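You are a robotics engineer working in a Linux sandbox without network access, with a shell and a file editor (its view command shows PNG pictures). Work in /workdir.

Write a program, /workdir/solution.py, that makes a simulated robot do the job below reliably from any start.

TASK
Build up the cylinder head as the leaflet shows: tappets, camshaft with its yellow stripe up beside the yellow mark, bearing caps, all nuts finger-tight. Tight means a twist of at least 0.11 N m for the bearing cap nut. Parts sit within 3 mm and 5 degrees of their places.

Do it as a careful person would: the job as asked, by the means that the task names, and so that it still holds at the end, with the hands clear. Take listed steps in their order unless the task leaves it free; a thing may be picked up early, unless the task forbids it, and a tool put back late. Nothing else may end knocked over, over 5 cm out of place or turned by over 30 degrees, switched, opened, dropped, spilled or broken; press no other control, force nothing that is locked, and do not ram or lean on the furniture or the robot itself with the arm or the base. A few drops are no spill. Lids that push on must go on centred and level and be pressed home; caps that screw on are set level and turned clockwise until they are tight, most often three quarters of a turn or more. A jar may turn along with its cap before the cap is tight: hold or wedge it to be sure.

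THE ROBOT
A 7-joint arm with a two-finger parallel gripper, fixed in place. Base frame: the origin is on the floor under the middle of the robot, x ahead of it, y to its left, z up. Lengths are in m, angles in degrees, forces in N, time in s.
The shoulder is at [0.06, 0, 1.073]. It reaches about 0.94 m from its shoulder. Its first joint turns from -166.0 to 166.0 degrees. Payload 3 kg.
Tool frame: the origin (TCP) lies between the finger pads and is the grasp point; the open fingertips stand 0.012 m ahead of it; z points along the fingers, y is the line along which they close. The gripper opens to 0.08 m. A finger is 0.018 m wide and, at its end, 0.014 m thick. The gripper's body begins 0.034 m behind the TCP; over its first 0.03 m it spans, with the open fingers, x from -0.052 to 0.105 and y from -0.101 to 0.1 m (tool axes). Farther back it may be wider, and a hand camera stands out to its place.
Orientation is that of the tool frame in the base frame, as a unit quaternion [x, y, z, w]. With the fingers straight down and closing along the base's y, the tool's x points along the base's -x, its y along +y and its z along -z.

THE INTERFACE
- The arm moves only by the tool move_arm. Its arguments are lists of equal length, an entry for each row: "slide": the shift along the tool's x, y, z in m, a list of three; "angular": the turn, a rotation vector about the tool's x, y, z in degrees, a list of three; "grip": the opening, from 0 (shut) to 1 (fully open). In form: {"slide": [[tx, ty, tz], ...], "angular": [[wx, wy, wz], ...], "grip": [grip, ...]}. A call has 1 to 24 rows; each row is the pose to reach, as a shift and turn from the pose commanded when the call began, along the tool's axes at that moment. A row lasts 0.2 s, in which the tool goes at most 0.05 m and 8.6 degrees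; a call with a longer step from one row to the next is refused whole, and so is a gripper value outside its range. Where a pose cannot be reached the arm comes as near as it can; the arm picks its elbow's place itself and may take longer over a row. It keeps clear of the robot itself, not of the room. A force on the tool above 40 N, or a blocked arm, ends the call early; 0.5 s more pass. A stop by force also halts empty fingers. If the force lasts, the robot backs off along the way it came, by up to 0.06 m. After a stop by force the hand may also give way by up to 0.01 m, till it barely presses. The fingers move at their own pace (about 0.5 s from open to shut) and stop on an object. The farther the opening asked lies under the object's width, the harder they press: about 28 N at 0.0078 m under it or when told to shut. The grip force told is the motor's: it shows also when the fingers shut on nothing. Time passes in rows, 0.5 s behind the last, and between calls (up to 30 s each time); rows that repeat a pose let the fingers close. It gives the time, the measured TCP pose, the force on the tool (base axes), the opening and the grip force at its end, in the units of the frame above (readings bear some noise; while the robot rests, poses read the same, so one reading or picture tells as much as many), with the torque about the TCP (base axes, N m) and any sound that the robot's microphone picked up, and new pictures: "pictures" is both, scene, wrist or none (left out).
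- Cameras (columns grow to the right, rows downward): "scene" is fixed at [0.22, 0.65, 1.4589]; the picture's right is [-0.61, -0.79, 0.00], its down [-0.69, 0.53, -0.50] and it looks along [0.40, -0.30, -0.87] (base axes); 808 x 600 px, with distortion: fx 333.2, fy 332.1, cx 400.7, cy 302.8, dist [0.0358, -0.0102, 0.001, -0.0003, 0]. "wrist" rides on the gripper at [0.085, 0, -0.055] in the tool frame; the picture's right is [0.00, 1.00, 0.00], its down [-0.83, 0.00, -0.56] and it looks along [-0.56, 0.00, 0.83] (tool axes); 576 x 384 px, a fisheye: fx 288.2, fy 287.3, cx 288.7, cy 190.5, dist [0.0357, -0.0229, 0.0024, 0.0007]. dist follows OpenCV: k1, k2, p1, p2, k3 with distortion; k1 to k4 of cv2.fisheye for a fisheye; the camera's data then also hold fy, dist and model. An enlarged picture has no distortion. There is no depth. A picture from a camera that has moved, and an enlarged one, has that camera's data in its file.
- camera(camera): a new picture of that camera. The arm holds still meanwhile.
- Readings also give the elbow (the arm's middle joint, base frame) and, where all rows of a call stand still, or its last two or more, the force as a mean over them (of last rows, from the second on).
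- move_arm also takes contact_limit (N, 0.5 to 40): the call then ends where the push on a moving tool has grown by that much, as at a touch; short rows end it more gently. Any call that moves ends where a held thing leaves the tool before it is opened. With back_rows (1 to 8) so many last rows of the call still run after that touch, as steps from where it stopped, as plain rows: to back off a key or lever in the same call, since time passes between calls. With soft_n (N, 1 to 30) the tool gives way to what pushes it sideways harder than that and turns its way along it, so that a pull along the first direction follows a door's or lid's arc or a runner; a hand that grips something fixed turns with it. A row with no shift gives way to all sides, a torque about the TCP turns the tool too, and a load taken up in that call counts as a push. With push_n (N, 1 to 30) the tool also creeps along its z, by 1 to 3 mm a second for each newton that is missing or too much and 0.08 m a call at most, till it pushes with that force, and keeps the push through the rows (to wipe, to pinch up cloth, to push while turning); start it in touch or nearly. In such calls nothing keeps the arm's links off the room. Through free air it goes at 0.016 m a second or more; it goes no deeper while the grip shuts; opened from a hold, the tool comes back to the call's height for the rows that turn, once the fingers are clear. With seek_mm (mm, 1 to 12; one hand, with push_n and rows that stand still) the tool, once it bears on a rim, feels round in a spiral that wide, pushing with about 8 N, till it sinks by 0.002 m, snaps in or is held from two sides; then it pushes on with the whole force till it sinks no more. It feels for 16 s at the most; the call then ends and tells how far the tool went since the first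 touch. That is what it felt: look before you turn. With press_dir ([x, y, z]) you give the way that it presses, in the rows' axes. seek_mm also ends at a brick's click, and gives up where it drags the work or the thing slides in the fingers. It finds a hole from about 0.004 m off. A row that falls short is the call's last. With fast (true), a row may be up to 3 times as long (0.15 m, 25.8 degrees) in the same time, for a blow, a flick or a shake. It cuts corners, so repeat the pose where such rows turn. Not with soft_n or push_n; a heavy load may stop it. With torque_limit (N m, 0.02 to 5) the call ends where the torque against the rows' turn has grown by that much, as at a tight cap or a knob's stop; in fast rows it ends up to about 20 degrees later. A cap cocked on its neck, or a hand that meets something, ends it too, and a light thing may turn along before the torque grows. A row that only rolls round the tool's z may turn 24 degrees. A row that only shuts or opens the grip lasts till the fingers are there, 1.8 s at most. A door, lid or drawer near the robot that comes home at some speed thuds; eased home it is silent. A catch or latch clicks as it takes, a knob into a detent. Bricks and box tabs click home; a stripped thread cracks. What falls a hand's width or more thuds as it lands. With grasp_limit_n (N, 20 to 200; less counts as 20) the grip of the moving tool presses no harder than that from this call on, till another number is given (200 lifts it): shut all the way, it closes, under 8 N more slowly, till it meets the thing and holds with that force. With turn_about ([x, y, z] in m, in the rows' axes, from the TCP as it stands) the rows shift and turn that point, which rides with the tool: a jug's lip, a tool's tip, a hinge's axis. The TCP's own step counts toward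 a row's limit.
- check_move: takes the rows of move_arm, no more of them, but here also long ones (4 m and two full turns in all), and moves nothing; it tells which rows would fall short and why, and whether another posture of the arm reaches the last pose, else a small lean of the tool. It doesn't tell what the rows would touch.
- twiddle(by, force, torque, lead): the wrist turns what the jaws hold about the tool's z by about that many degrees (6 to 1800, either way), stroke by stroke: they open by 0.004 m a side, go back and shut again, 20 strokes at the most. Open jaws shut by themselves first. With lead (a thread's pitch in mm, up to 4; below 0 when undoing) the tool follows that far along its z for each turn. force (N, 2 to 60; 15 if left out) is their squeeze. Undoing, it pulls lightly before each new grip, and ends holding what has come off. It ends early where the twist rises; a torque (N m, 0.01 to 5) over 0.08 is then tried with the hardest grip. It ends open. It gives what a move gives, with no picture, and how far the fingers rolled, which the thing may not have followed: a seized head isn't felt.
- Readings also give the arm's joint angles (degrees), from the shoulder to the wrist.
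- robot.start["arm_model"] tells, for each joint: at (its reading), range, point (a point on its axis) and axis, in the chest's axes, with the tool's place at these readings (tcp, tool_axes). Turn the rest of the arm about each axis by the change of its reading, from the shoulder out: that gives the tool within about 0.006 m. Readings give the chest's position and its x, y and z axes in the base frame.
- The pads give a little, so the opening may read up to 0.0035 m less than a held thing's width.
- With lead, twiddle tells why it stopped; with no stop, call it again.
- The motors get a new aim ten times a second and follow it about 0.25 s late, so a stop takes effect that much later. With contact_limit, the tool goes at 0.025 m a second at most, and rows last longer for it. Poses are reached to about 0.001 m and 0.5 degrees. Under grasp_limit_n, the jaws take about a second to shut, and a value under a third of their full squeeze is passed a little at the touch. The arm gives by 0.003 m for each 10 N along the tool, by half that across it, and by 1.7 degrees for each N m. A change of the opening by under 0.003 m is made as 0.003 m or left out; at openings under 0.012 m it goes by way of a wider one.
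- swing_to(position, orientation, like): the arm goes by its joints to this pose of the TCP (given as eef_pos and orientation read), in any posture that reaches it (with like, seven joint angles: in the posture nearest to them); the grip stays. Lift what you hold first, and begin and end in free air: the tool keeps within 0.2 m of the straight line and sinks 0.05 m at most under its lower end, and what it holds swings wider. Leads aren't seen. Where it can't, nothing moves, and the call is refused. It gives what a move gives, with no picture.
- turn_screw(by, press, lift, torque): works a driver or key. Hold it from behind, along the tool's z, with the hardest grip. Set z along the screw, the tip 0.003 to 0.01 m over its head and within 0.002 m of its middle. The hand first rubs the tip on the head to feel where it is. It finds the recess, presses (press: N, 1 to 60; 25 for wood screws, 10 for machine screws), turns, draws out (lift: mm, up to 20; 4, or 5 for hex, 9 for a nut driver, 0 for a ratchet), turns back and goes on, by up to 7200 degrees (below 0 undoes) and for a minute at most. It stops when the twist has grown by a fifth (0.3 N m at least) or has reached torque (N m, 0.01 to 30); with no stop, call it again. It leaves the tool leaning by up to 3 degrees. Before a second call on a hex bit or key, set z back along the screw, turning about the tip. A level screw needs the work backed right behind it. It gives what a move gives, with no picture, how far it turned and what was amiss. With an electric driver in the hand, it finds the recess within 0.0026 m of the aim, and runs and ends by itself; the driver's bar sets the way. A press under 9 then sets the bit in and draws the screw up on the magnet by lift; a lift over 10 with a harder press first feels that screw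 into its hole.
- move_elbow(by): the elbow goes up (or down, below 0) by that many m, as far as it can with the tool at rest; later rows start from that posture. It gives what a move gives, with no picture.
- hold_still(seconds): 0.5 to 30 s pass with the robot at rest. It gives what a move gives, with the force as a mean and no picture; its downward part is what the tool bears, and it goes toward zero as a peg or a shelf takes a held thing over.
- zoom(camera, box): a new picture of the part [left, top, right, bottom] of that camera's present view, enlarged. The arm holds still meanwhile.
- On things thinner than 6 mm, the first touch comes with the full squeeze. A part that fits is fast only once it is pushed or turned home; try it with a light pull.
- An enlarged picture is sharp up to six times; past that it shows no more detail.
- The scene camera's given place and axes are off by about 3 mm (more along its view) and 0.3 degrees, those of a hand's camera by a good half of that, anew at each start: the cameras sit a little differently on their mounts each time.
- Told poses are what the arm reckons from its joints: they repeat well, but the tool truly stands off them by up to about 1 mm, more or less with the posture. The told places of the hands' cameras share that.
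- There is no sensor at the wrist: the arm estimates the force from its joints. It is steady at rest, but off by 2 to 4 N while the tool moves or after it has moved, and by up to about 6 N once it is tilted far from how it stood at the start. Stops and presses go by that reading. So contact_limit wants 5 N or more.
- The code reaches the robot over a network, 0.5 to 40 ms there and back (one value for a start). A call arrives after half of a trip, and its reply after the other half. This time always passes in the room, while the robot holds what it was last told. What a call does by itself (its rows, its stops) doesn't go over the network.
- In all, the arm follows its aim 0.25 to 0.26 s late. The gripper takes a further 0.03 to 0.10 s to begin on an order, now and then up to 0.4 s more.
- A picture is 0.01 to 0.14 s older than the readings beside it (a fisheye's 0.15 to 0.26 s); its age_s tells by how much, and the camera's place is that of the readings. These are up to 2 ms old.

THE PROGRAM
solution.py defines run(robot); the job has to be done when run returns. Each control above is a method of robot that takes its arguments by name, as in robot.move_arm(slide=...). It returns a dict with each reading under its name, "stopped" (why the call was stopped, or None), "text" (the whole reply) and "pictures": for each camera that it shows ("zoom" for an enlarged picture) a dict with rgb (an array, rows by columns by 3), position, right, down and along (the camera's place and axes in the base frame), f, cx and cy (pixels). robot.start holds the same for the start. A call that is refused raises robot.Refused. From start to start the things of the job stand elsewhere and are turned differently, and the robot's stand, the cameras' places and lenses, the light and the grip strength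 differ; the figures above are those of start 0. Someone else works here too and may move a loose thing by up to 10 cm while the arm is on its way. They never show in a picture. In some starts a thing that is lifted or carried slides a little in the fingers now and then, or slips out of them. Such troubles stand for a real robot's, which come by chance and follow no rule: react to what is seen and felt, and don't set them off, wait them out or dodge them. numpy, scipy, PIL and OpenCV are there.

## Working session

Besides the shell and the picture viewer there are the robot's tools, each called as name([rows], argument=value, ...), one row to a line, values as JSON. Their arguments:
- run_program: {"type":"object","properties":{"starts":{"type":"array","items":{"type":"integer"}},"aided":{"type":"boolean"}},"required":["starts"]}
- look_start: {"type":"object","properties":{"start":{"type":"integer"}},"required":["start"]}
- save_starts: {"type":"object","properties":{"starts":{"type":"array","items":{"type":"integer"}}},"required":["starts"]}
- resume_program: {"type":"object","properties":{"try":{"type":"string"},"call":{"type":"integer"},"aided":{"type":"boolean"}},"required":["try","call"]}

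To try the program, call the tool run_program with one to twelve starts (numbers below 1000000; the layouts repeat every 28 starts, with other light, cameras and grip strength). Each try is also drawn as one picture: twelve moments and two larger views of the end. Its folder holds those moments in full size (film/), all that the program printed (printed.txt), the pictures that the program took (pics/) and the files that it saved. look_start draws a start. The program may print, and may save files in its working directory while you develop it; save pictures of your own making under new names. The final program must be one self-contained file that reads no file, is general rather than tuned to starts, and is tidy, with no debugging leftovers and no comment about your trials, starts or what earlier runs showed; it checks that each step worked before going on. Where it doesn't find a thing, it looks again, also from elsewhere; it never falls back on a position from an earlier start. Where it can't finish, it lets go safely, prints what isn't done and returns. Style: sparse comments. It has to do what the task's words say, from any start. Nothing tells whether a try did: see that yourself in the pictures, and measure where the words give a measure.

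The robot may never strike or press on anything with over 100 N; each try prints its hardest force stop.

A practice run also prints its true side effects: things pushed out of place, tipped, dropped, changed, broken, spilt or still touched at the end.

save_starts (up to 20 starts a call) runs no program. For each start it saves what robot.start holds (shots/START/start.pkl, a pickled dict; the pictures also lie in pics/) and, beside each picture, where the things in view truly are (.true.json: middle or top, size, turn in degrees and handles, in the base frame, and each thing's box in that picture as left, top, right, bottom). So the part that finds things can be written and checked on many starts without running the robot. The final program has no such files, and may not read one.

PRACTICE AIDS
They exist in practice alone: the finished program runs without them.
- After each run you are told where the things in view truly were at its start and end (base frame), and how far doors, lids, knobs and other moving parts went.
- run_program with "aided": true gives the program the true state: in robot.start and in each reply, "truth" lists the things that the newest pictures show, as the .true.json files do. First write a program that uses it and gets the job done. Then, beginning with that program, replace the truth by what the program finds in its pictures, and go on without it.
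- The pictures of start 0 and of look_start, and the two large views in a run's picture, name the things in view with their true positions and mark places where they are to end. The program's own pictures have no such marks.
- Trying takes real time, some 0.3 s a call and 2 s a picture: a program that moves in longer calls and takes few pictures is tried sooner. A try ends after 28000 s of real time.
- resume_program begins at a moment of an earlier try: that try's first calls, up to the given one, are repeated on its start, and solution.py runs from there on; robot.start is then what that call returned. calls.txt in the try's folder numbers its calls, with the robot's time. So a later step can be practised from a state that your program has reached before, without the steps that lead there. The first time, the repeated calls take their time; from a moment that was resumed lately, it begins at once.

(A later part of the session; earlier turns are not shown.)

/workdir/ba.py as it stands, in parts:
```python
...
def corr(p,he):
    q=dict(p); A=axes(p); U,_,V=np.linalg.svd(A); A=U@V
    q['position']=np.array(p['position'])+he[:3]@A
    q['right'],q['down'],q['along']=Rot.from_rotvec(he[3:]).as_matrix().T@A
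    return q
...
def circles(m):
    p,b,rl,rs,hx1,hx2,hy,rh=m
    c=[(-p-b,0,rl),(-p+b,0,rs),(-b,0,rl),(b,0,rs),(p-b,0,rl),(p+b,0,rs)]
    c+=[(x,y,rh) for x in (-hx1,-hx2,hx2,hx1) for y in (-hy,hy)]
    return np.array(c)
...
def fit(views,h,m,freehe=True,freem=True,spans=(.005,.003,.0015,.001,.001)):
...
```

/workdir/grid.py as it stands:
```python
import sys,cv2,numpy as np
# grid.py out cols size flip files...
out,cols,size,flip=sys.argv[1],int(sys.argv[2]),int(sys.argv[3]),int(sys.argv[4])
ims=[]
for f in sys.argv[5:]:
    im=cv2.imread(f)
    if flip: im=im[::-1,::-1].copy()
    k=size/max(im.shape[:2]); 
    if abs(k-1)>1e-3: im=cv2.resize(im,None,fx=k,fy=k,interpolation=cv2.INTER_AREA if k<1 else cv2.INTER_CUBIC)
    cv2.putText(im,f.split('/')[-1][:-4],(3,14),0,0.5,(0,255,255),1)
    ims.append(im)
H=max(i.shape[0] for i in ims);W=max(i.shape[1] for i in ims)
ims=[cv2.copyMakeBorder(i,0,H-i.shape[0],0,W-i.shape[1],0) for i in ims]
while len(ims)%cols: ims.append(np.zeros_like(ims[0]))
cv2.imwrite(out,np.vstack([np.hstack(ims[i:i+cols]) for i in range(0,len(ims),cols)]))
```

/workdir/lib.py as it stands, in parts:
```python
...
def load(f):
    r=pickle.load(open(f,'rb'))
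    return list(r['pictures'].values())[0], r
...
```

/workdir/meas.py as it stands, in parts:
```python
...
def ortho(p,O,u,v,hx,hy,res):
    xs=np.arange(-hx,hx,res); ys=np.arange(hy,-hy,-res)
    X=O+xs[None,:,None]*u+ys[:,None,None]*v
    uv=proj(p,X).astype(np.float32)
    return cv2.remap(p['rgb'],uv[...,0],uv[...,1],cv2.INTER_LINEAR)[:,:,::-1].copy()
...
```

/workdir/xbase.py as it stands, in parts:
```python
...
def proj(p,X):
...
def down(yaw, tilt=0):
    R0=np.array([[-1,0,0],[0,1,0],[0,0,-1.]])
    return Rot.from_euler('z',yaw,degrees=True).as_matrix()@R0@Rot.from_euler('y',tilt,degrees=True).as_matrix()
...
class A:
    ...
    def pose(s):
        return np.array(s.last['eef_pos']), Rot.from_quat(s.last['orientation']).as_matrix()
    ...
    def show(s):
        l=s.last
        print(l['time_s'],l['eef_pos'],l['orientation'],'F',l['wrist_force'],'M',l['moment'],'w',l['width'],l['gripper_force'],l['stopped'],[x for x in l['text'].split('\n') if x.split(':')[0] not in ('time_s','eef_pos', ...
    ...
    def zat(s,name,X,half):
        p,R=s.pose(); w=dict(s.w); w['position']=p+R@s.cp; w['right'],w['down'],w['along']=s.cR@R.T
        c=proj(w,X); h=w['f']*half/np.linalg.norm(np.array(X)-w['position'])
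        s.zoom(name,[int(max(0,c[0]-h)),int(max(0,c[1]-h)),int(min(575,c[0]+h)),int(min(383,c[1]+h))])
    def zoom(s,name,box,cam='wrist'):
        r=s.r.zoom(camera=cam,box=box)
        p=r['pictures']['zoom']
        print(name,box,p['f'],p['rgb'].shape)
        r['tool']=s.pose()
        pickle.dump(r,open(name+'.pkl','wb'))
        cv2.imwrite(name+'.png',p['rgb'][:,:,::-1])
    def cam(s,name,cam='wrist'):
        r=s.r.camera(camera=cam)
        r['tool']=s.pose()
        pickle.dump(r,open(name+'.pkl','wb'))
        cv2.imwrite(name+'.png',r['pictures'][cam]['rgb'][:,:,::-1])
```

```bash
cd /workdir; head -16 runs/006_start0/printed.txt; cat > ba2.py <<'E'
from ba import *
d='runs/006_start0/'
names=[f'h{k}' for k in range(11)]+['g0','g4']
views=[load(d+n+'.pkl')[0] for n in names]
m=np.array([98,28,16.5,14.,143,49,45,5.4])/1e3
# single-view: fit z by scanning
from meas import ortho
H=np.array([0.5173,0.5173,0.828]); u=np.array([1,-1,0])/2**.5; v=np.array([1,1,0])/2**.5
ims=[]
for p in views[:12]:
    im=ortho(p,H,u,v,.17,.08,.0006)
    for x,y,r in circles(m): cv2.circle(im,(int((x+.17)/.0006*16),int((.08-y)/.0006*16)),int(r/.0006*16),(0,255,0),1,cv2.LINE_AA,4)
    ims.append(im)
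cv2.imwrite('v/a.png',np.vstack([np.hstack(ims[i:i+3]) for i in range(0,12,3)]))
E
python3 ba2.py
```

```text
2.5 err [-0.6  0.8 -0.4] [-0.3   0.12  0.03] [31.3, 17.7, 19.8, 99.2, -6.6, 64.6, 8.1] [0.3, 0.4, 0.7] False
3.7 err [-0.1 -0.4 -0.2] [0.   0.   0.03] [30.3, 13.4, 20.0, 109.6, -5.4, 57.9, 7.6] [-0.3, 0.0, -0.7] False
h0 [145, 48, 432, 335] 485.9 (576, 576, 3)
5.2 err [ 0.  -0.3 -0.2] [0.   0.   0.03] [30.3, 13.5, 20.0, 109.6, -5.4, 57.9, 7.6] [-0.3, 0.1, -0.7] False
g0 [145, 47, 432, 335] 483.8 (576, 576, 3)
6.6 err [ 0.  -0.3 -0.3] [-0.06  0.16  0.07] [34.0, 31.9, 18.8, 82.5, -8.6, 79.4, 8.6] [0.0, 0.2, 0.3] False
h1 [128, 32, 448, 352] 414.1 (576, 576, 3)
8.1 err [-0.4  0.2 -0.5] [-0.14  0.02  0.03] [29.3, 9.4, 20.1, 125.6, -7.4, 34.0, 9.5] [0.0, 0.6, -0.3] False
h2 [128, 32, 448, 352] 414.1 (576, 576, 3)
10.3 err [-0.1  0.  -0. ] [ 0.11 -0.11  0.  ] [38.8, 21.9, 16.0, 101.0, -7.0, 58.0, 57.3] [0.2, 0.7, 0.5] False
h3 [128, 31, 448, 351] 414.3 (576, 576, 3)
12.4 err [-0.1  0.  -0.5] [-0.11  0.04  0.23] [46.8, 30.6, 9.0, 86.7, -5.1, 63.2, 101.7] [0.4, -0.4, -0.4] False
h4 [128, 31, 449, 352] 412.6 (576, 576, 3)
14.0 err [-0.1  0.  -0.3] [-0.11  0.04  0.23] [46.8, 30.6, 9.0, 86.7, -5.1, 63.2, 101.7] [0.4, -0.3, -0.4] False
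g4 [129, 31, 448, 351] 415.0 (576, 576, 3)
17.3 err [-0.5  0.2 -0.5] [ 0.04 -0.11  0.03] [29.5, 26.3, 21.7, 102.1, -11.7, 53.8, 11.0] [-0.4, 0.1, -0.7] False
```

View /workdir/v/a.png

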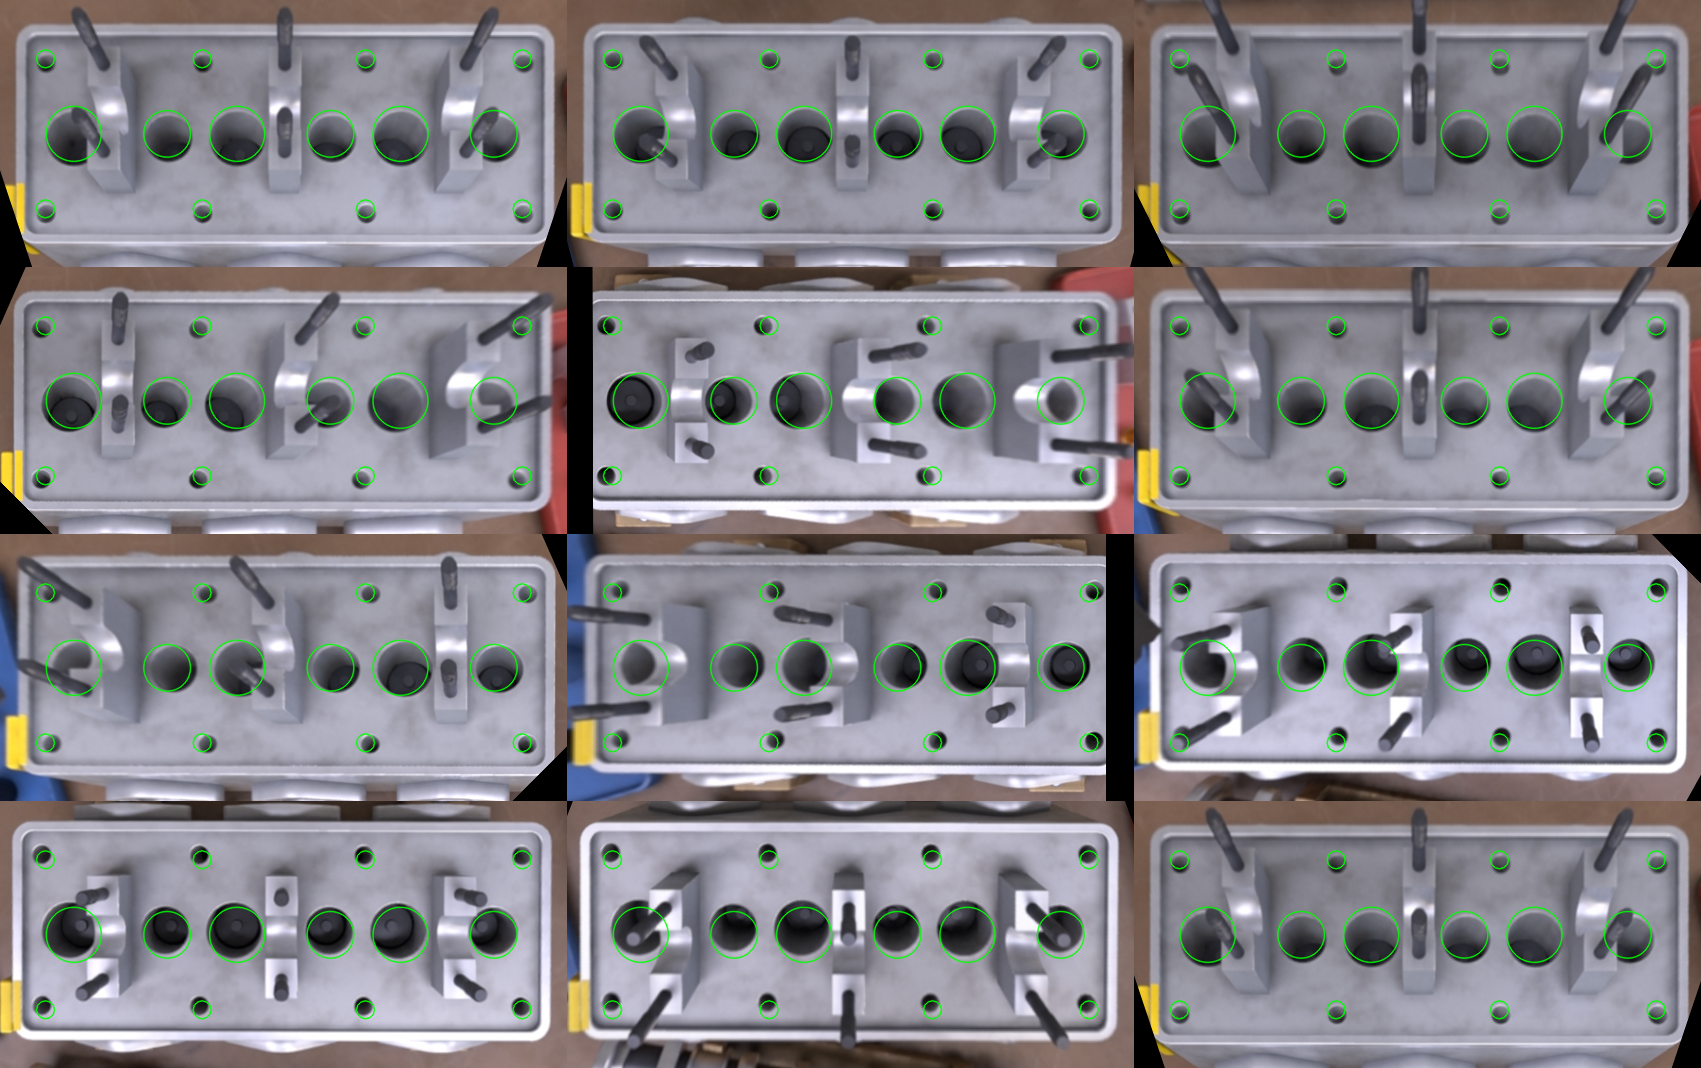

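```bash
cd /workdir; cat > ba2.py <<'E'
from ba import *
import ba
d='runs/006_start0/'
names=[f'h{k}' for k in range(11)]+['g0','g4']
views=[load(d+n+'.pkl')[0] for n in names]
m=np.array([98,28,16.5,14.,143,49,45,5.4])/1e3
h=np.array([0.5173,0.5173,0.827,-np.pi/4])
h,he,m=fit(views,h,m,spans=(.004,.003,.002,.0015,.001,.001))
pickle.dump((h,he,m),open('fit0.pkl','wb'))
# per-view residual pose
for n,p in zip(names,views):
    print(n,end=' '); fit([corr(p,he)],h,m,False,False,spans=(.0015,.001))
E
python3 ba2.py
```

```text
h [517.82 518.09 823.7 ] -45.164 he [ 1.21 -0.83 -0.76] [-0.317 -0.029  0.047] m [100.28  29.1   16.73  14.24 146.41  50.17  46.15   5.4 ] [(540, 0.211), (553, 0.177), (520, 0.18), (536, 0.275), (538, 0.162), (530, 0.238), (540, 0.22), (515, 0.279), (525, 0.29), (560, 0.123), (550, 0.191), (540, 0.158), (537, 0.174)]
h0 h [517.73 518.29 823.63] -45.084 he [-0.  0.  0.] [0. 0. 0.] m [100.28  29.1   16.73  14.24 146.41  50.17  46.15   5.4 ] [(540, 0.154)]
h1 h [518.01 518.   823.66] -45.151 he [-0. -0.  0.] [0. 0. 0.] m [100.28  29.1   16.73  14.24 146.41  50.17  46.15   5.4 ] [(551, 0.145)]
h2 h [517.71 518.11 823.66] -45.137 he [-0. -0.  0.] [0. 0. 0.] m [100.28  29.1   16.73  14.24 146.41  50.17  46.15   5.4 ] [(520, 0.156)]
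h3 h [517.66 518.41 823.58] -45.097 he [-0.  0.  0.] [ 0. -0. -0.] m [100.28  29.1   16.73  14.24 146.41  50.17  46.15   5.4 ] [(532, 0.149)]
h4 h [517.79 518.   823.59] -45.157 he [-0.  0.  0.] [ 0. -0. -0.] m [100.28  29.1   16.73  14.24 146.41  50.17  46.15   5.4 ] [(537, 0.152)]
h5 h [517.77 517.85 824.02] -45.219 he [0. 0. 0.] [0. 0. 0.] m [100.28  29.1   16.73  14.24 146.41  50.17  46.15   5.4 ] [(532, 0.215)]
h6 h [518.07 518.44 823.33] -45.203 he [-0. -0. -0.] [-0.  0.  0.] m [100.28  29.1   16.73  14.24 146.41  50.17  46.15   5.4 ] [(540, 0.161)]
h7 h [517.39 518.18 823.19] -45.236 he [-0.  0. -0.] [-0.  0.  0.] m [100.28  29.1   16.73  14.24 146.41  50.17  46.15   5.4 ] [(524, 0.149)]
h8 h [518.09 517.92 823.38] -45.225 he [-0. -0. -0.] [-0.  0.  0.] m [100.28  29.1   16.73  14.24 146.41  50.17  46.15   5.4 ] [(530, 0.148)]
h9 h [517.77 518.16 823.81] -45.18 he [-0.  0. -0.] [-0. -0. -0.] m [100.28  29.1   16.73  14.24 146.41  50.17  46.15   5.4 ] [(559, 0.101)]
h10 h [517.91 517.96 823.5 ] -45.238 he [-0.  0. -0.] [-0. -0. -0.] m [100.28  29.1   16.73  14.24 146.41  50.17  46.15   5.4 ] [(550, 0.145)]
g0 h [517.75 518.12 823.83] -45.137 he [-0.  0.  0.] [0. 0. 0.] m [100.28  29.1   16.73  14.24 146.41  50.17  46.15   5.4 ] [(540, 0.147)]
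g4 h [517.73 517.92 823.83] -45.216 he [-0.  0.  0.] [ 0. -0. -0.] m [100.28  29.1   16.73  14.24 146.41  50.17  46.15   5.4 ] [(536, 0.148)]
```

```bash
cd /workdir; cat > xb2.py <<'E'
import numpy as np, pickle, cv2
from scipy.spatial.transform import Rotation as Rot
exec(open('/workdir/xbase.py').read()) if False else None
E
cp xbase.py xb2.py; cat >> xb2.py <<'E'
def rz(a): return Rot.from_euler('z',a,degrees=True).as_matrix()
class B(A):
    def __init__(s,robot):
        A.__init__(s,robot); s.cmd=s.pose(); s.g=min(1,robot.start['width']/0.08)
    def yaw(s,p,R):
        y=np.degrees(np.arctan2(-R[0,1],R[1,1])); az=np.degrees(np.arctan2(p[1],p[0]-.06))
        return az+(y-az+135)%360-135
    def go(s,p,R=None,step=0.045,hold=0,quiet=False,**k):
        p0,R0=s.cmd; p=np.array(p,float)
        if R is None: R=R0
        y0,y1=s.yaw(p0,R0),s.yaw(p,R)
        Q0=rz(-y0)@R0; w=Rot.from_matrix(Q0.T@rz(-y1)@R).as_rotvec()
        n=int(max(1,np.ceil(np.linalg.norm(p-p0)/step),np.ceil((abs(y1-y0)+np.degrees(np.linalg.norm(w)))/8)))
        f=np.r_[np.arange(1,n+1)/n,np.ones(hold)]
        poses=[(p0+(p-p0)*a,rz(y0+(y1-y0)*a)@Q0@Rot.from_rotvec(w*a).as_matrix()) for a in f]
        for i in range(0,len(poses),20):
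            ch=poses[i:i+20]; p0,R0=s.cmd
            s.last=s.r.move_arm(slide=[(R0.T@(q-p0)).tolist() for q,_ in ch],angular=[Rot.from_matrix(R0.T@Q).as_rotvec(degrees=True).tolist() for _,Q in ch],grip=[s.g]*len(ch),**k)
            s.cmd=ch[-1]
            if s.last['stopped'] or 'out of reach' in s.last['text'] or 'push_n' in k or 'soft_n' in k:
                s.cmd=s.pose(); break
        if not quiet: s.show()
    def fine(s,p,R=None):
        s.go(p,R,hold=1)
        for i in range(3):
            e=np.array(p)-s.pose()[0]
            if np.linalg.norm(e[:2])<0.00025: break
            s.go(s.cmd[0]+e*0.8,hold=1)
    def grip(s,w,**k):
        s.g=w/0.08; s.go(s.cmd[0],hold=2,**k)
    def attool(s,v):
        p,R=s.pose(); return p+R@np.array(v)
    def szoom(s,name,X,half):
        w=s.r.camera(camera='scene')['pictures']['scene'] if not hasattr(s,'sc') else s.sc
        s.sc=w; c=proj(w,X); h=w['f']*half/np.linalg.norm(np.array(X)-w['position'])
        s.zoom(name,[int(max(0,c[0]-h)),int(max(0,c[1]-h)),int(min(807,c[0]+h)),int(min(599,c[1]+h))],'scene')
HY=-45.16; H0=np.array([0.5178,0.5181,0.8245])
def HP(x,y,z): return H0+rz(HY)@np.array([x,y,z])
E
cp xb2.py solution.py; cat >> solution.py <<'E'
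def run(robot):
    a=B(robot)
    a.go([0.33,0.45,1.15],down(40)); a.go([0.35,0.55,1.15],down(40),hold=1); a.szoom('hand0',a.attool([0.02,0,-0.05]),0.13)
    a.go([0.5,0.45,1.2],down(50,-60),hold=1); a.szoom('hand1',a.attool([0.02,0,-0.05]),0.13)
    a.go([0.35,0.55,1.1],down(60),hold=1)
    T=np.array([0.213,0.701,0.770]); R=down(70)
    a.go(T+[0,0,.1],R,hold=1); a.cam('t_w'); a.zat('t_a',T,0.04)
    a.grip(0.055)
    a.go(T+[0,0,.04],R,hold=1); a.zat('t_b',T,0.035)
    a.fine(T+[0,0,.002],R); a.zat('t_c',T,0.035)
    a.grip(0.0); a.zat('t_d',T,0.035)
    a.go(T+[0,0,.16],R,hold=2); a.zat('t_e',a.attool([0,0,0.01]),0.035)
    R=down(HY+180)
    a.go(HP(-.129,0,.11),R,hold=1)
    a.fine(HP(-.129,0,.035),R); a.zat('t_f',a.attool([0,0,0.02]),0.04); a.cam('t_fw')
    a.go(HP(-.129,0,.02),R,step=0.003,contact_limit=6)
    a.zat('t_g',a.attool([0,0,0.02]),0.04); a.szoom('t_gs',a.attool([0,0,0]),0.1)
E
```

```text
(no output)
```

run_program(starts=[0])

```text
start 0: the program ran to its end; ended at 29 s after 32 calls; force stops 0; side effects: none; picture: runs/007_start0/film.png
truly, at the start (base frame, m): large silver tappet middle [0.213, 0.701, 0.757], turned -28.0 degrees; small black tappet middle [0.277, 0.666, 0.757], turned -28.0 degrees; large silver tappet middle [0.309, 0.726, 0.757], turned -28.0 degrees; small black tappet middle [0.246, 0.76, 0.757], turned -28.0 degrees; large silver tappet middle [0.278, 0.82, 0.757], turned -28.0 degrees; small black tappet middle [0.341, 0.786, 0.757], turned -28.0 degrees; camshaft middle [0.39, 0.424, 0.769], turned -55.0 degrees; bearing cap middle [0.747, 0.356, 0.754], turned -31.0 degrees; bearing cap middle [0.792, 0.327, 0.754], turned -36.0 degrees; bearing cap middle [0.838, 0.298, 0.754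], turned -32.0 degrees; bearing cap nut middle [0.704, 0.289, 0.749], turned -33.0 degrees; bearing cap nut middle [0.677, 0.247, 0.749], turned -24.0 degrees; bearing cap nut middle [0.749, 0.26, 0.749], turned -16.0 degrees; bearing cap nut middle [0.722, 0.218, 0.749], turned -7.0 degrees; bearing cap nut middle [0.795, 0.231, 0.749], turned 1.0 degrees; bearing cap nut middle [0.767, 0.189, 0.749], turned 10.0 degrees
truly, at the end (base frame, m): large silver tappet middle [0.262, 0.721, 0.757], turned -28.0 degrees; small black tappet middle [0.277, 0.666, 0.757], turned -28.0 degrees; large silver tappet middle [0.309, 0.726, 0.757], turned -28.0 degrees; small black tappet middle [0.246, 0.76, 0.757], turned -28.0 degrees; large silver tappet middle [0.278, 0.82, 0.757], turned -28.0 degrees; small black tappet middle [0.341, 0.786, 0.757], turned -28.0 degrees; camshaft middle [0.39, 0.424, 0.769], turned -55.0 degrees; bearing cap middle [0.747, 0.356, 0.754], turned -31.0 degrees; bearing cap middle [0.792, 0.327, 0.754], turned -36.0 degrees; bearing cap middle [0.838, 0.298, 0.754], turned -32.0 degrees; bearing cap nut middle [0.704, 0.289, 0.749], turned -33.0 degrees; bearing cap nut middle [0.677, 0.247, 0.749], turned -24.0 degrees; bearing cap nut middle [0.749, 0.26, 0.749], turned -16.0 degrees; bearing cap nut middle [0.722, 0.218, 0.749], turned -7.0 degrees; bearing cap nut middle [0.795, 0.231, 0.749], turned 1.0 degrees; bearing cap nut middle [0.767, 0.189, 0.749], turned 10.0 degrees
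 [1.6, -1.0, 0.1] M [-0.1, 0.22, 0.44] w 0.0801 0.0 None []
hand1 [334, 53, 538, 256] 1002.6 (603, 808, 3)
9.3 [0.3502, 0.5495, 1.0997] [-0.499, 0.866, 0.0, 0.001] F [0.8, 0.4, 1.2] M [-0.09, 0.1, 0.21] w 0.0801 0.0 None []
11.6 [0.2121, 0.7013, 0.8697] [-0.574, 0.819, 0.0, -0.001] F [-0.3, -0.3, -0.2] M [0.01, 0.12, 0.0] w 0.0801 0.1 None []
t_a [222, 99, 352, 229] 1218.6 (576, 576, 3)
13.0 [0.2131, 0.7005, 0.8698] [-0.574, 0.819, 0.0, -0.001] F [-0.4, -0.4, -0.1] M [0.02, 0.13, 0.03] w 0.055 0.0 None ['mean force: [-0.39, -0.42, -0.08]']
14.1 [0.2129, 0.7012, 0.81] [-0.574, 0.819, 0.0, -0.002] F [0.6, 0.3, -0.2] M [-0.11, 0.09, 0.12] w 0.055 0.0 None []
t_b [209, 151, 367, 308] 972.3 (576, 576, 3)
15.0 [0.2131, 0.7005, 0.7725] [-0.574, 0.819, -0.001, -0.002] F [0.1, -0.3, -0.7] M [-0.17, 0.08, 0.03] w 0.055 0.0 None []
15.9 [0.2123, 0.7015, 0.7713] [-0.574, 0.819, 0.0, -0.001] F [-0.1, -0.2, -0.4] M [-0.16, 0.02, 0.07] w 0.055 0.1 None []
16.8 [0.2132, 0.7006, 0.7723] [-0.574, 0.819, 0.0, -0.002] F [-1.5, 0.0, -0.7] M [-0.19, -0.1, 0.02] w 0.055 0.0 None []
17.7 [0.2132, 0.7006, 0.7722] [-0.574, 0.819, 0.0, -0.002] F [-1.5, 0.0, -0.7] M [-0.19, -0.1, 0.02] w 0.055 0.1 None []
t_c [192, 204, 387, 383] 698.8 (576, 576, 3)
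19.1 [0.2132, 0.7006, 0.7723] [-0.574, 0.819, 0.0, -0.002] F [-1.4, 0.0, -0.7] M [-0.18, -0.09, 0.02] w 0.0 20.6 None ['mean force: [-1.44, -0.02, -0.73]']
t_d [192, 204, 387, 383] 698.8 (576, 576, 3)
20.8 [0.2128, 0.7007, 0.9305] [-0.574, 0.819, 0.0, -0.001] F [-0.3, 0.7, 0.1] M [-0.19, 0.07, 0.09] w 0.0 20.8 None ['mean force: [-0.05, 0.48, 0.3]']
t_e [195, 190, 382, 377] 737.6 (576, 576, 3)
23.4 [0.4269, 0.6092, 0.9343] [0.923, -0.384, -0.001, 0.002] F [-1.2, 1.4, -0.1] M [-0.3, 0.05, 0.14] w 0.0 20.7 None []
24.5 [0.4266, 0.6087, 0.8591] [0.923, -0.384, -0.001, 0.001] F [-0.5, 0.4, -0.1] M [-0.07, 0.12, 0.19] w 0.0 20.6 None []
25.4 [0.4261, 0.6101, 0.8596] [0.923, -0.384, -0.001, 0.001] F [-1.0, 0.5, -0.1] M [-0.09, 0.05, 0.2] w 0.0 20.3 None []
26.3 [0.427, 0.6093, 0.8594] [0.923, -0.384, -0.001, 0.001] F [-1.3, 0.5, -0.3] M [-0.12, 0.04, 0.2] w 0.0 20.8 None []
27.2 [0.4276, 0.6099, 0.8596] [0.923, -0.384, -0.001, 0.001] F [-1.7, 0.7, 0.0] M [-0.18, 0.04, 0.22] w 0.0 20.6 None []
t_f [187, 162, 390, 365] 690.9 (576, 576, 3)
29.0 [0.4265, 0.6096, 0.8448] [0.923, -0.384, -0.001, 0.001] F [-0.8, 0.4, 0.0] M [-0.17, 0.1, 0.3] w 0.0 20.4 None []
t_g [187, 162, 390, 365] 690.9 (576, 576, 3)
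t_gs [299, 326, 402, 429] 1955.6 (603, 808, 3)
```

```bash
cd /workdir; d=runs/007_start0; python3 grid.py v/a.png 2 808 0 $d/hand0.png $d/hand1.png; python3 grid.py v/b.png 4 480 1 $d/t_w.png $d/t_a.png $d/t_b.png $d/t_c.png $d/t_e.png $d/t_f.png $d/t_fw.png $d/t_gs.png
```

```text
(no output)
```

View /workdir/v/a.png

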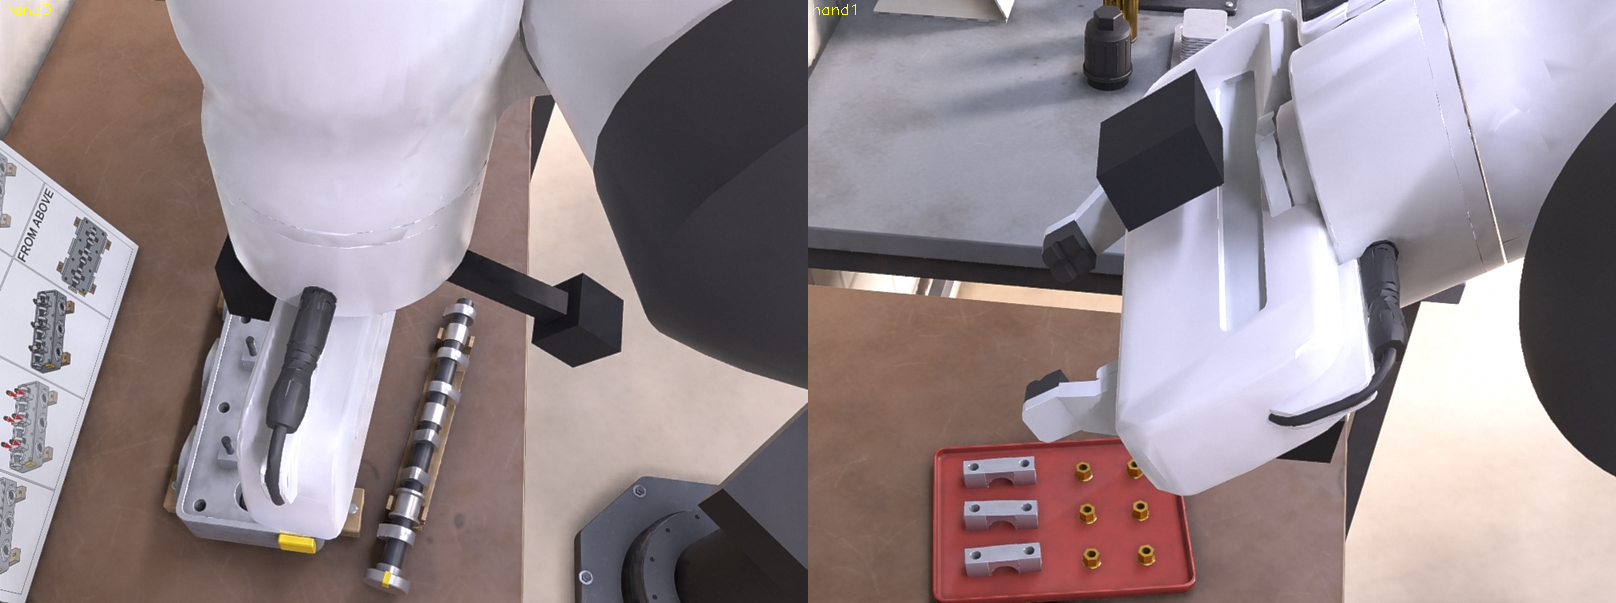

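View /workdir/v/b.png

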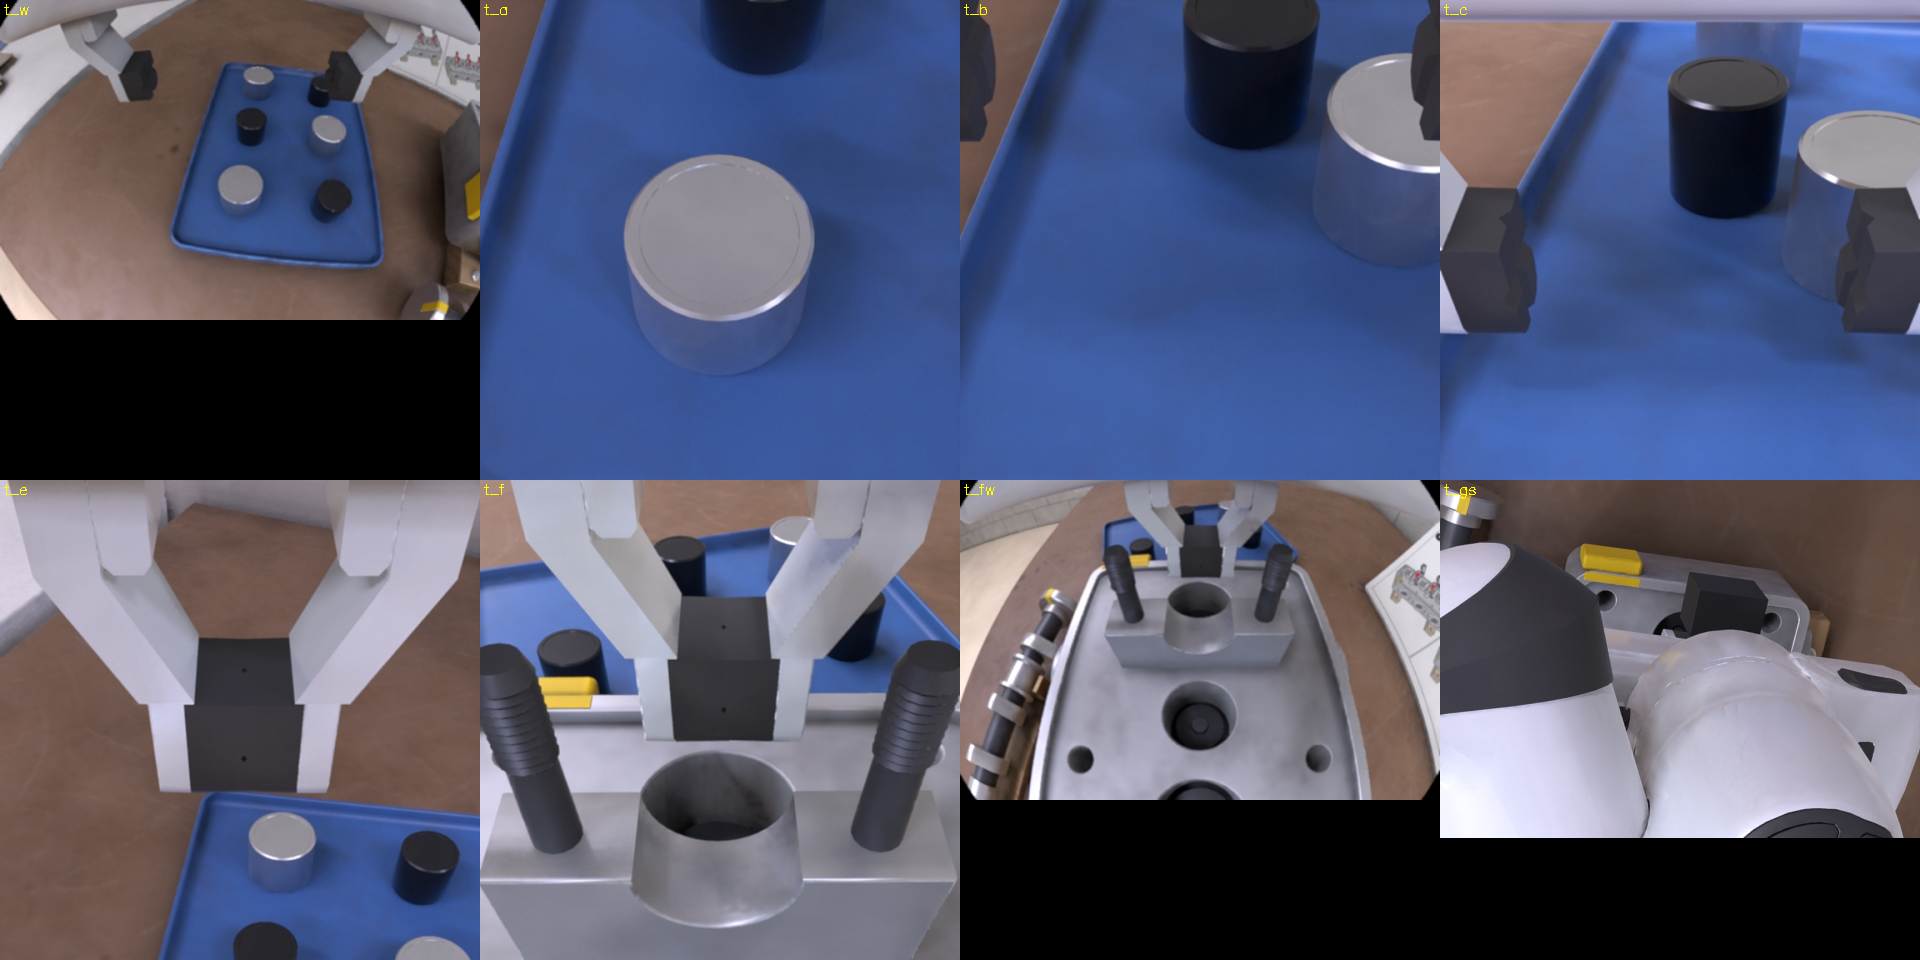

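```bash
cd /workdir; cat >> xb2.py <<'E'
def near(a,name,X):
    t=a.r.camera(camera='wrist')['truth']
    t=[x for x in t if x['name'].endswith(name)]
    x=min(t,key=lambda x:np.linalg.norm(np.array(x['centre'])-X))
    print('  truth',x['name'],x['centre'],x['yaw'],x['tilt'],'head frame',np.round(rz(-HY)@(np.array(x['centre'])-H0)*1e3,1))
    return np.array(x['centre']),x['yaw']
E
cp xb2.py solution.py; cat >> solution.py <<'E'
def tappet(a,k,T,yaw,bx,hy,off=(0,0)):
    R=down(yaw); T=np.array(T)
    a.g=0.05/0.08
    a.go(T+[0,0,.19],R,quiet=1); a.go(T+[0,0,.06],R,hold=1)
    T,_=near(a,'tappet',T); T=T+[0,0,.013]
    a.go(T+[0,0,.04],R,hold=1); a.zat(f't{k}_b',T,0.035)
    a.fine(T+[0,0,.002],R)
    a.grip(0.0)
    a.go(T+[0,0,.16],R,hold=2); a.zat(f't{k}_e',a.attool([0,0,0.01]),0.035)
    R=down(HY+hy)
    a.go(HP(bx,0,.11),R,hold=1)
    a.fine(HP(bx+off[0],off[1],.034),R); a.zat(f't{k}_f',a.attool([0,0,0.02]),0.04)
    near(a,'tappet',HP(bx,0,.02))
    a.go(HP(bx+off[0],off[1],.0225),R,step=0.002,contact_limit=6)
    if a.last['stopped']:
        a.go(a.cmd[0],hold=2,push_n=8,seek_mm=3)
    a.zat(f't{k}_g',a.attool([0,0,0.02]),0.04)
    a.grip(0.045)
    a.go(HP(bx,0,.11),R,hold=1); near(a,'tappet',HP(bx,0,0)); a.zat(f't{k}_h',HP(bx,0,0),0.04)
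def run(robot):
    a=B(robot)
    a.go([0.35,0.55,1.0],down(60),hold=1)
    tappet(a,0,[0.213,0.701,0.757],130,-.129,0)
    tappet(a,1,[0.309,0.726,0.757],70,-.029,0,(0.001,0))
    tappet(a,2,[0.277,0.666,0.757],70,-.071,180,(0.0,0.002))
    tappet(a,3,[0.246,0.76,0.757],70,.029,180)
E
```

```text
(no output)
```

run_program(starts=[0], aided=true)

```text
start 0: the program ran to its end; ended at 102 s after 101 calls; force stops 0; side effects: none; picture: runs/008_start0/film.png
truly, at the start (base frame, m): large silver tappet middle [0.213, 0.701, 0.757], turned -28.0 degrees; small black tappet middle [0.277, 0.666, 0.757], turned -28.0 degrees; large silver tappet middle [0.309, 0.726, 0.757], turned -28.0 degrees; small black tappet middle [0.246, 0.76, 0.757], turned -28.0 degrees; large silver tappet middle [0.278, 0.82, 0.757], turned -28.0 degrees; small black tappet middle [0.341, 0.786, 0.757], turned -28.0 degrees; camshaft middle [0.39, 0.424, 0.769], turned -55.0 degrees; bearing cap middle [0.747, 0.356, 0.754], turned -31.0 degrees; bearing cap middle [0.792, 0.327, 0.754], turned -36.0 degrees; bearing cap middle [0.838, 0.298, 0.754], turned -32.0 degrees; bearing cap nut middle [0.704, 0.289, 0.749], turned -33.0 degrees; bearing cap nut middle [0.677, 0.247, 0.749], turned -24.0 degrees; bearing cap nut middle [0.749, 0.26, 0.749], turned -16.0 degrees; bearing cap nut middle [0.722, 0.218, 0.749], turned -7.0 degrees; bearing cap nut middle [0.795, 0.231, 0.749], turned 1.0 degrees; bearing cap nut middle [0.767, 0.189, 0.749], turned 10.0 degrees
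truly, at the end (base frame, m): large silver tappet middle [0.427, 0.609, 0.82], turned 156.0 degrees; small black tappet middle [0.467, 0.568, 0.82], turned 36.0 degrees; large silver tappet middle [0.497, 0.538, 0.82], turned -144.0 degrees; small black tappet middle [0.538, 0.497, 0.82], turned 35.0 degrees; large silver tappet middle [0.278, 0.82, 0.757], turned -28.0 degrees; small black tappet middle [0.341, 0.786, 0.757], turned -28.0 degrees; camshaft middle [0.39, 0.424, 0.769], turned -55.0 degrees; camshaft rest middle [0.398, 0.412, 0.754], turned -55.0 degrees; cylinder head leaflet middle [0.712, 0.761, 0.873], turned -43.0 degrees; bearing cap tray middle [0.763, 0.282, 0.746], turned -33.0 degrees; tappet tray middle [0.277, 0.743, 0.746], turned -28.0 degrees
.8165] [-0.573, 0.82, 0.0, -0.001] F [-0.2, -0.3, 0.1] M [-0.07, -0.04, 0.12] w 0.0499 0.0 None []
  truth small black tappet [0.246, 0.76, 0.757] -28.0 0 head frame [-363.2  -22.2  -67.5]
84.5 [0.2465, 0.7603, 0.8099] [-0.573, 0.82, 0.001, -0.001] F [-0.6, 1.1, 0.9] M [-0.11, -0.04, 0.04] w 0.0499 0.1 None []
t3_b [210, 150, 368, 308] 973.0 (576, 576, 3)
85.4 [0.2464, 0.7598, 0.772] [-0.573, 0.82, 0.001, -0.002] F [-0.3, 1.2, 0.1] M [-0.19, 0.1, -0.05] w 0.0499 0.1 None []
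86.3 [0.2455, 0.7604, 0.7717] [-0.573, 0.82, 0.001, -0.001] F [0.6, 0.7, 0.1] M [-0.11, 0.18, -0.06] w 0.0499 0.0 None []
87.2 [0.2463, 0.7599, 0.7718] [-0.573, 0.82, 0.001, -0.001] F [0.8, 1.2, 0.5] M [-0.21, 0.22, -0.06] w 0.0499 0.0 None []
88.2 [0.2463, 0.7598, 0.7717] [-0.573, 0.82, 0.001, -0.001] F [0.7, 1.2, 0.5] M [-0.22, 0.22, -0.06] w 0.0499 0.0 None []
89.5 [0.2463, 0.7598, 0.7717] [-0.573, 0.82, 0.001, -0.001] F [0.8, 1.2, 0.2] M [-0.23, 0.22, -0.06] w 0.0268 27.9 None ['mean force: [0.88, 1.24, 0.32]']
91.2 [0.2462, 0.7598, 0.9301] [-0.572, 0.82, 0.001, 0.0] F [0.1, -0.2, -0.8] M [-0.01, 0.07, 0.12] w 0.0268 27.9 None ['mean force: [0.18, -0.09, -0.25]']
t3_e [195, 190, 382, 377] 737.6 (576, 576, 3)
93.7 [0.5384, 0.4973, 0.9342] [0.922, -0.387, 0.0, 0.0] F [0.1, 1.0, -0.5] M [-0.16, 0.16, 0.01] w 0.0268 27.8 None []
94.8 [0.538, 0.4982, 0.8584] [0.924, -0.383, -0.001, 0.0] F [-0.3, 0.3, 0.5] M [-0.21, -0.01, 0.1] w 0.0268 28.4 None []
95.8 [0.5387, 0.4975, 0.8582] [0.924, -0.383, -0.001, 0.0] F [0.0, 0.5, 0.7] M [-0.25, 0.05, 0.09] w 0.0268 28.2 None []
96.7 [0.5387, 0.4975, 0.8582] [0.924, -0.383, -0.001, 0.0] F [0.0, 0.4, 0.6] M [-0.24, 0.05, 0.09] w 0.0268 28.0 None []
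97.6 [0.5376, 0.497, 0.8583] [0.924, -0.383, -0.001, 0.0] F [0.0, 0.5, -0.1] M [-0.23, 0.09, 0.11] w 0.0268 27.8 None []
t3_f [187, 162, 390, 365] 690.9 (576, 576, 3)
  truth small black tappet [0.537, 0.497, 0.843] 37.0 0 head frame [28.5 -1.3 18.5]
99.5 [0.5393, 0.4974, 0.847] [0.924, -0.383, 0.0, 0.0] F [1.6, -0.9, -0.2] M [-0.3, 0.04, 0.11] w 0.0268 28.3 None []
t3_g [187, 162, 390, 365] 690.9 (576, 576, 3)
100.9 [0.5385, 0.4978, 0.8467] [0.924, -0.383, 0.0, 0.0] F [0.9, 0.3, -0.3] M [-0.21, 0.17, 0.03] w 0.0449 0.0 None ['mean force: [0.95, 0.11, -0.22]']
102.0 [0.5382, 0.498, 0.9342] [0.924, -0.383, 0.0, -0.001] F [-0.4, 2.0, 0.1] M [-0.38, 0.09, 0.08] w 0.0449 0.1 None []
  truth small black tappet [0.538, 0.497, 0.82] 35.0 0 head frame [29.2 -0.6 -4.5]
t3_h [227, 94, 351, 218] 1275.2 (576, 576, 3)
```

```bash
cd /workdir; d=runs/008_start0; grep -v "^t._" $d/printed.txt | cut -c1-230 | awk '/truth/ || / 0\.8[45][0-9]*\] /' ; python3 grid.py v/b.png 4 440 1 $d/t[012]_[efgh].png
```

```text
  truth large silver tappet [0.213, 0.701, 0.757] -28.0 0 head frame [-344.6  -87.2  -67.5]
21.1 [0.4261, 0.6092, 0.8578] [0.385, 0.923, 0.0, -0.002] F [-0.2, -0.2, -1.0] M [-0.01, -0.06, 0.03] w 0.0319 28.4 None []
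22.0 [0.4273, 0.6096, 0.8589] [0.385, 0.923, 0.001, -0.001] F [0.4, 0.0, -1.2] M [-0.06, 0.0, 0.05] w 0.0319 27.8 None []
22.9 [0.4273, 0.6096, 0.859] [0.385, 0.923, 0.001, -0.001] F [0.4, 0.1, -1.1] M [-0.07, 0.01, 0.05] w 0.0319 27.8 None []
23.9 [0.4265, 0.6101, 0.8586] [0.385, 0.923, 0.001, -0.001] F [0.2, 0.1, -1.4] M [-0.06, -0.05, 0.08] w 0.0319 28.0 None []
  truth large silver tappet [0.426, 0.61, 0.844] 157.0 0 head frame [-129.9   -0.3   19.5]
25.6 [0.4268, 0.6095, 0.847] [0.385, 0.923, 0.001, -0.001] F [-0.8, 0.9, 0.3] M [-0.19, -0.12, 0.11] w 0.0319 27.8 None []
27.0 [0.4268, 0.6095, 0.847] [0.385, 0.923, 0.001, -0.001] F [-0.7, 0.9, 0.7] M [-0.18, -0.11, 0.13] w 0.0451 0.1 None ['mean force: [-0.77, 0.9, 0.69]']
  truth large silver tappet [0.427, 0.609, 0.82] 156.0 0 head frame [-128.5   -0.3   -4.5]
  truth large silver tappet [0.309, 0.726, 0.757] -28.0 0 head frame [-294.6   -1.5  -67.5]
45.8 [0.4972, 0.5376, 0.8581] [0.385, 0.923, 0.001, 0.0] F [0.3, 1.2, -0.6] M [-0.24, 0.05, 0.15] w 0.0319 28.1 None []
46.7 [0.4973, 0.5377, 0.8585] [0.385, 0.923, 0.001, 0.0] F [0.3, 1.3, -0.6] M [-0.24, 0.05, 0.15] w 0.0319 28.1 None []
47.6 [0.499, 0.5379, 0.8584] [0.385, 0.923, 0.001, 0.0] F [0.9, 0.6, -0.5] M [-0.25, 0.12, 0.15] w 0.0319 28.2 None []
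48.5 [0.4984, 0.5386, 0.8592] [0.385, 0.923, 0.001, 0.0] F [0.6, 0.3, -1.0] M [-0.22, 0.1, 0.1] w 0.0319 27.3 None []
  truth large silver tappet [0.499, 0.537, 0.841] -144.0 0 head frame [-26.7  -0.   16.5]
50.1 [0.4976, 0.5385, 0.854] [0.385, 0.923, 0.001, 0.0] F [-2.1, 0.9, 1.2] M [-0.11, 0.09, 0.18] w 0.0319 28.0 stopped in row 5: the force on the tool changed by as much as was asked; the commanded pose now lies on the row's line,
  truth large silver tappet [0.497, 0.538, 0.82] -144.0 0 head frame [-28.8  -0.7  -4.5]
  truth small black tappet [0.277, 0.666, 0.757] -28.0 0 head frame [-274.7  -66.5  -67.5]
69.4 [0.4699, 0.5704, 0.8574] [0.923, -0.386, 0.0, 0.0] F [-0.4, 1.8, 0.9] M [-0.33, 0.08, 0.06] w 0.0268 27.5 None []
70.3 [0.4689, 0.5699, 0.8586] [0.922, -0.387, 0.0, 0.001] F [-0.5, 1.2, -0.5] M [-0.22, 0.1, 0.07] w 0.0268 27.8 None []
71.2 [0.4689, 0.5699, 0.8587] [0.922, -0.387, 0.0, 0.0] F [-0.6, 1.2, -0.5] M [-0.21, 0.1, 0.08] w 0.0268 28.4 None []
72.2 [0.4689, 0.5699, 0.8587] [0.923, -0.386, 0.0, 0.0] F [-0.5, 1.2, -0.5] M [-0.23, 0.1, 0.08] w 0.0268 28.0 None []
  truth small black tappet [0.468, 0.57, 0.844] 36.0 1 head frame [-71.9   1.3  19.5]
74.1 [0.4692, 0.5696, 0.8505] [0.923, -0.386, 0.0, 0.001] F [-0.6, 0.4, 1.1] M [-0.16, 0.15, 0.07] w 0.0268 28.0 stopped in row 7: the force on the tool changed by as much as was asked; the commanded pose now lies on the row's lin
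  truth small black tappet [0.467, 0.568, 0.82] 36.0 0 head frame [-71.2  -0.8  -4.5]
  truth small black tappet [0.246, 0.76, 0.757] -28.0 0 head frame [-363.2  -22.2  -67.5]
94.8 [0.538, 0.4982, 0.8584] [0.924, -0.383, -0.001, 0.0] F [-0.3, 0.3, 0.5] M [-0.21, -0.01, 0.1] w 0.0268 28.4 None []
95.8 [0.5387, 0.4975, 0.8582] [0.924, -0.383, -0.001, 0.0] F [0.0, 0.5, 0.7] M [-0.25, 0.05, 0.09] w 0.0268 28.2 None []
96.7 [0.5387, 0.4975, 0.8582] [0.924, -0.383, -0.001, 0.0] F [0.0, 0.4, 0.6] M [-0.24, 0.05, 0.09] w 0.0268 28.0 None []
97.6 [0.5376, 0.497, 0.8583] [0.924, -0.383, -0.001, 0.0] F [0.0, 0.5, -0.1] M [-0.23, 0.09, 0.11] w 0.0268 27.8 None []
  truth small black tappet [0.537, 0.497, 0.843] 37.0 0 head frame [28.5 -1.3 18.5]
99.5 [0.5393, 0.4974, 0.847] [0.924, -0.383, 0.0, 0.0] F [1.6, -0.9, -0.2] M [-0.3, 0.04, 0.11] w 0.0268 28.3 None []
100.9 [0.5385, 0.4978, 0.8467] [0.924, -0.383, 0.0, 0.0] F [0.9, 0.3, -0.3] M [-0.21, 0.17, 0.03] w 0.0449 0.0 None ['mean force: [0.95, 0.11, -0.22]']
  truth small black tappet [0.538, 0.497, 0.82] 35.0 0 head frame [29.2 -0.6 -4.5]
```

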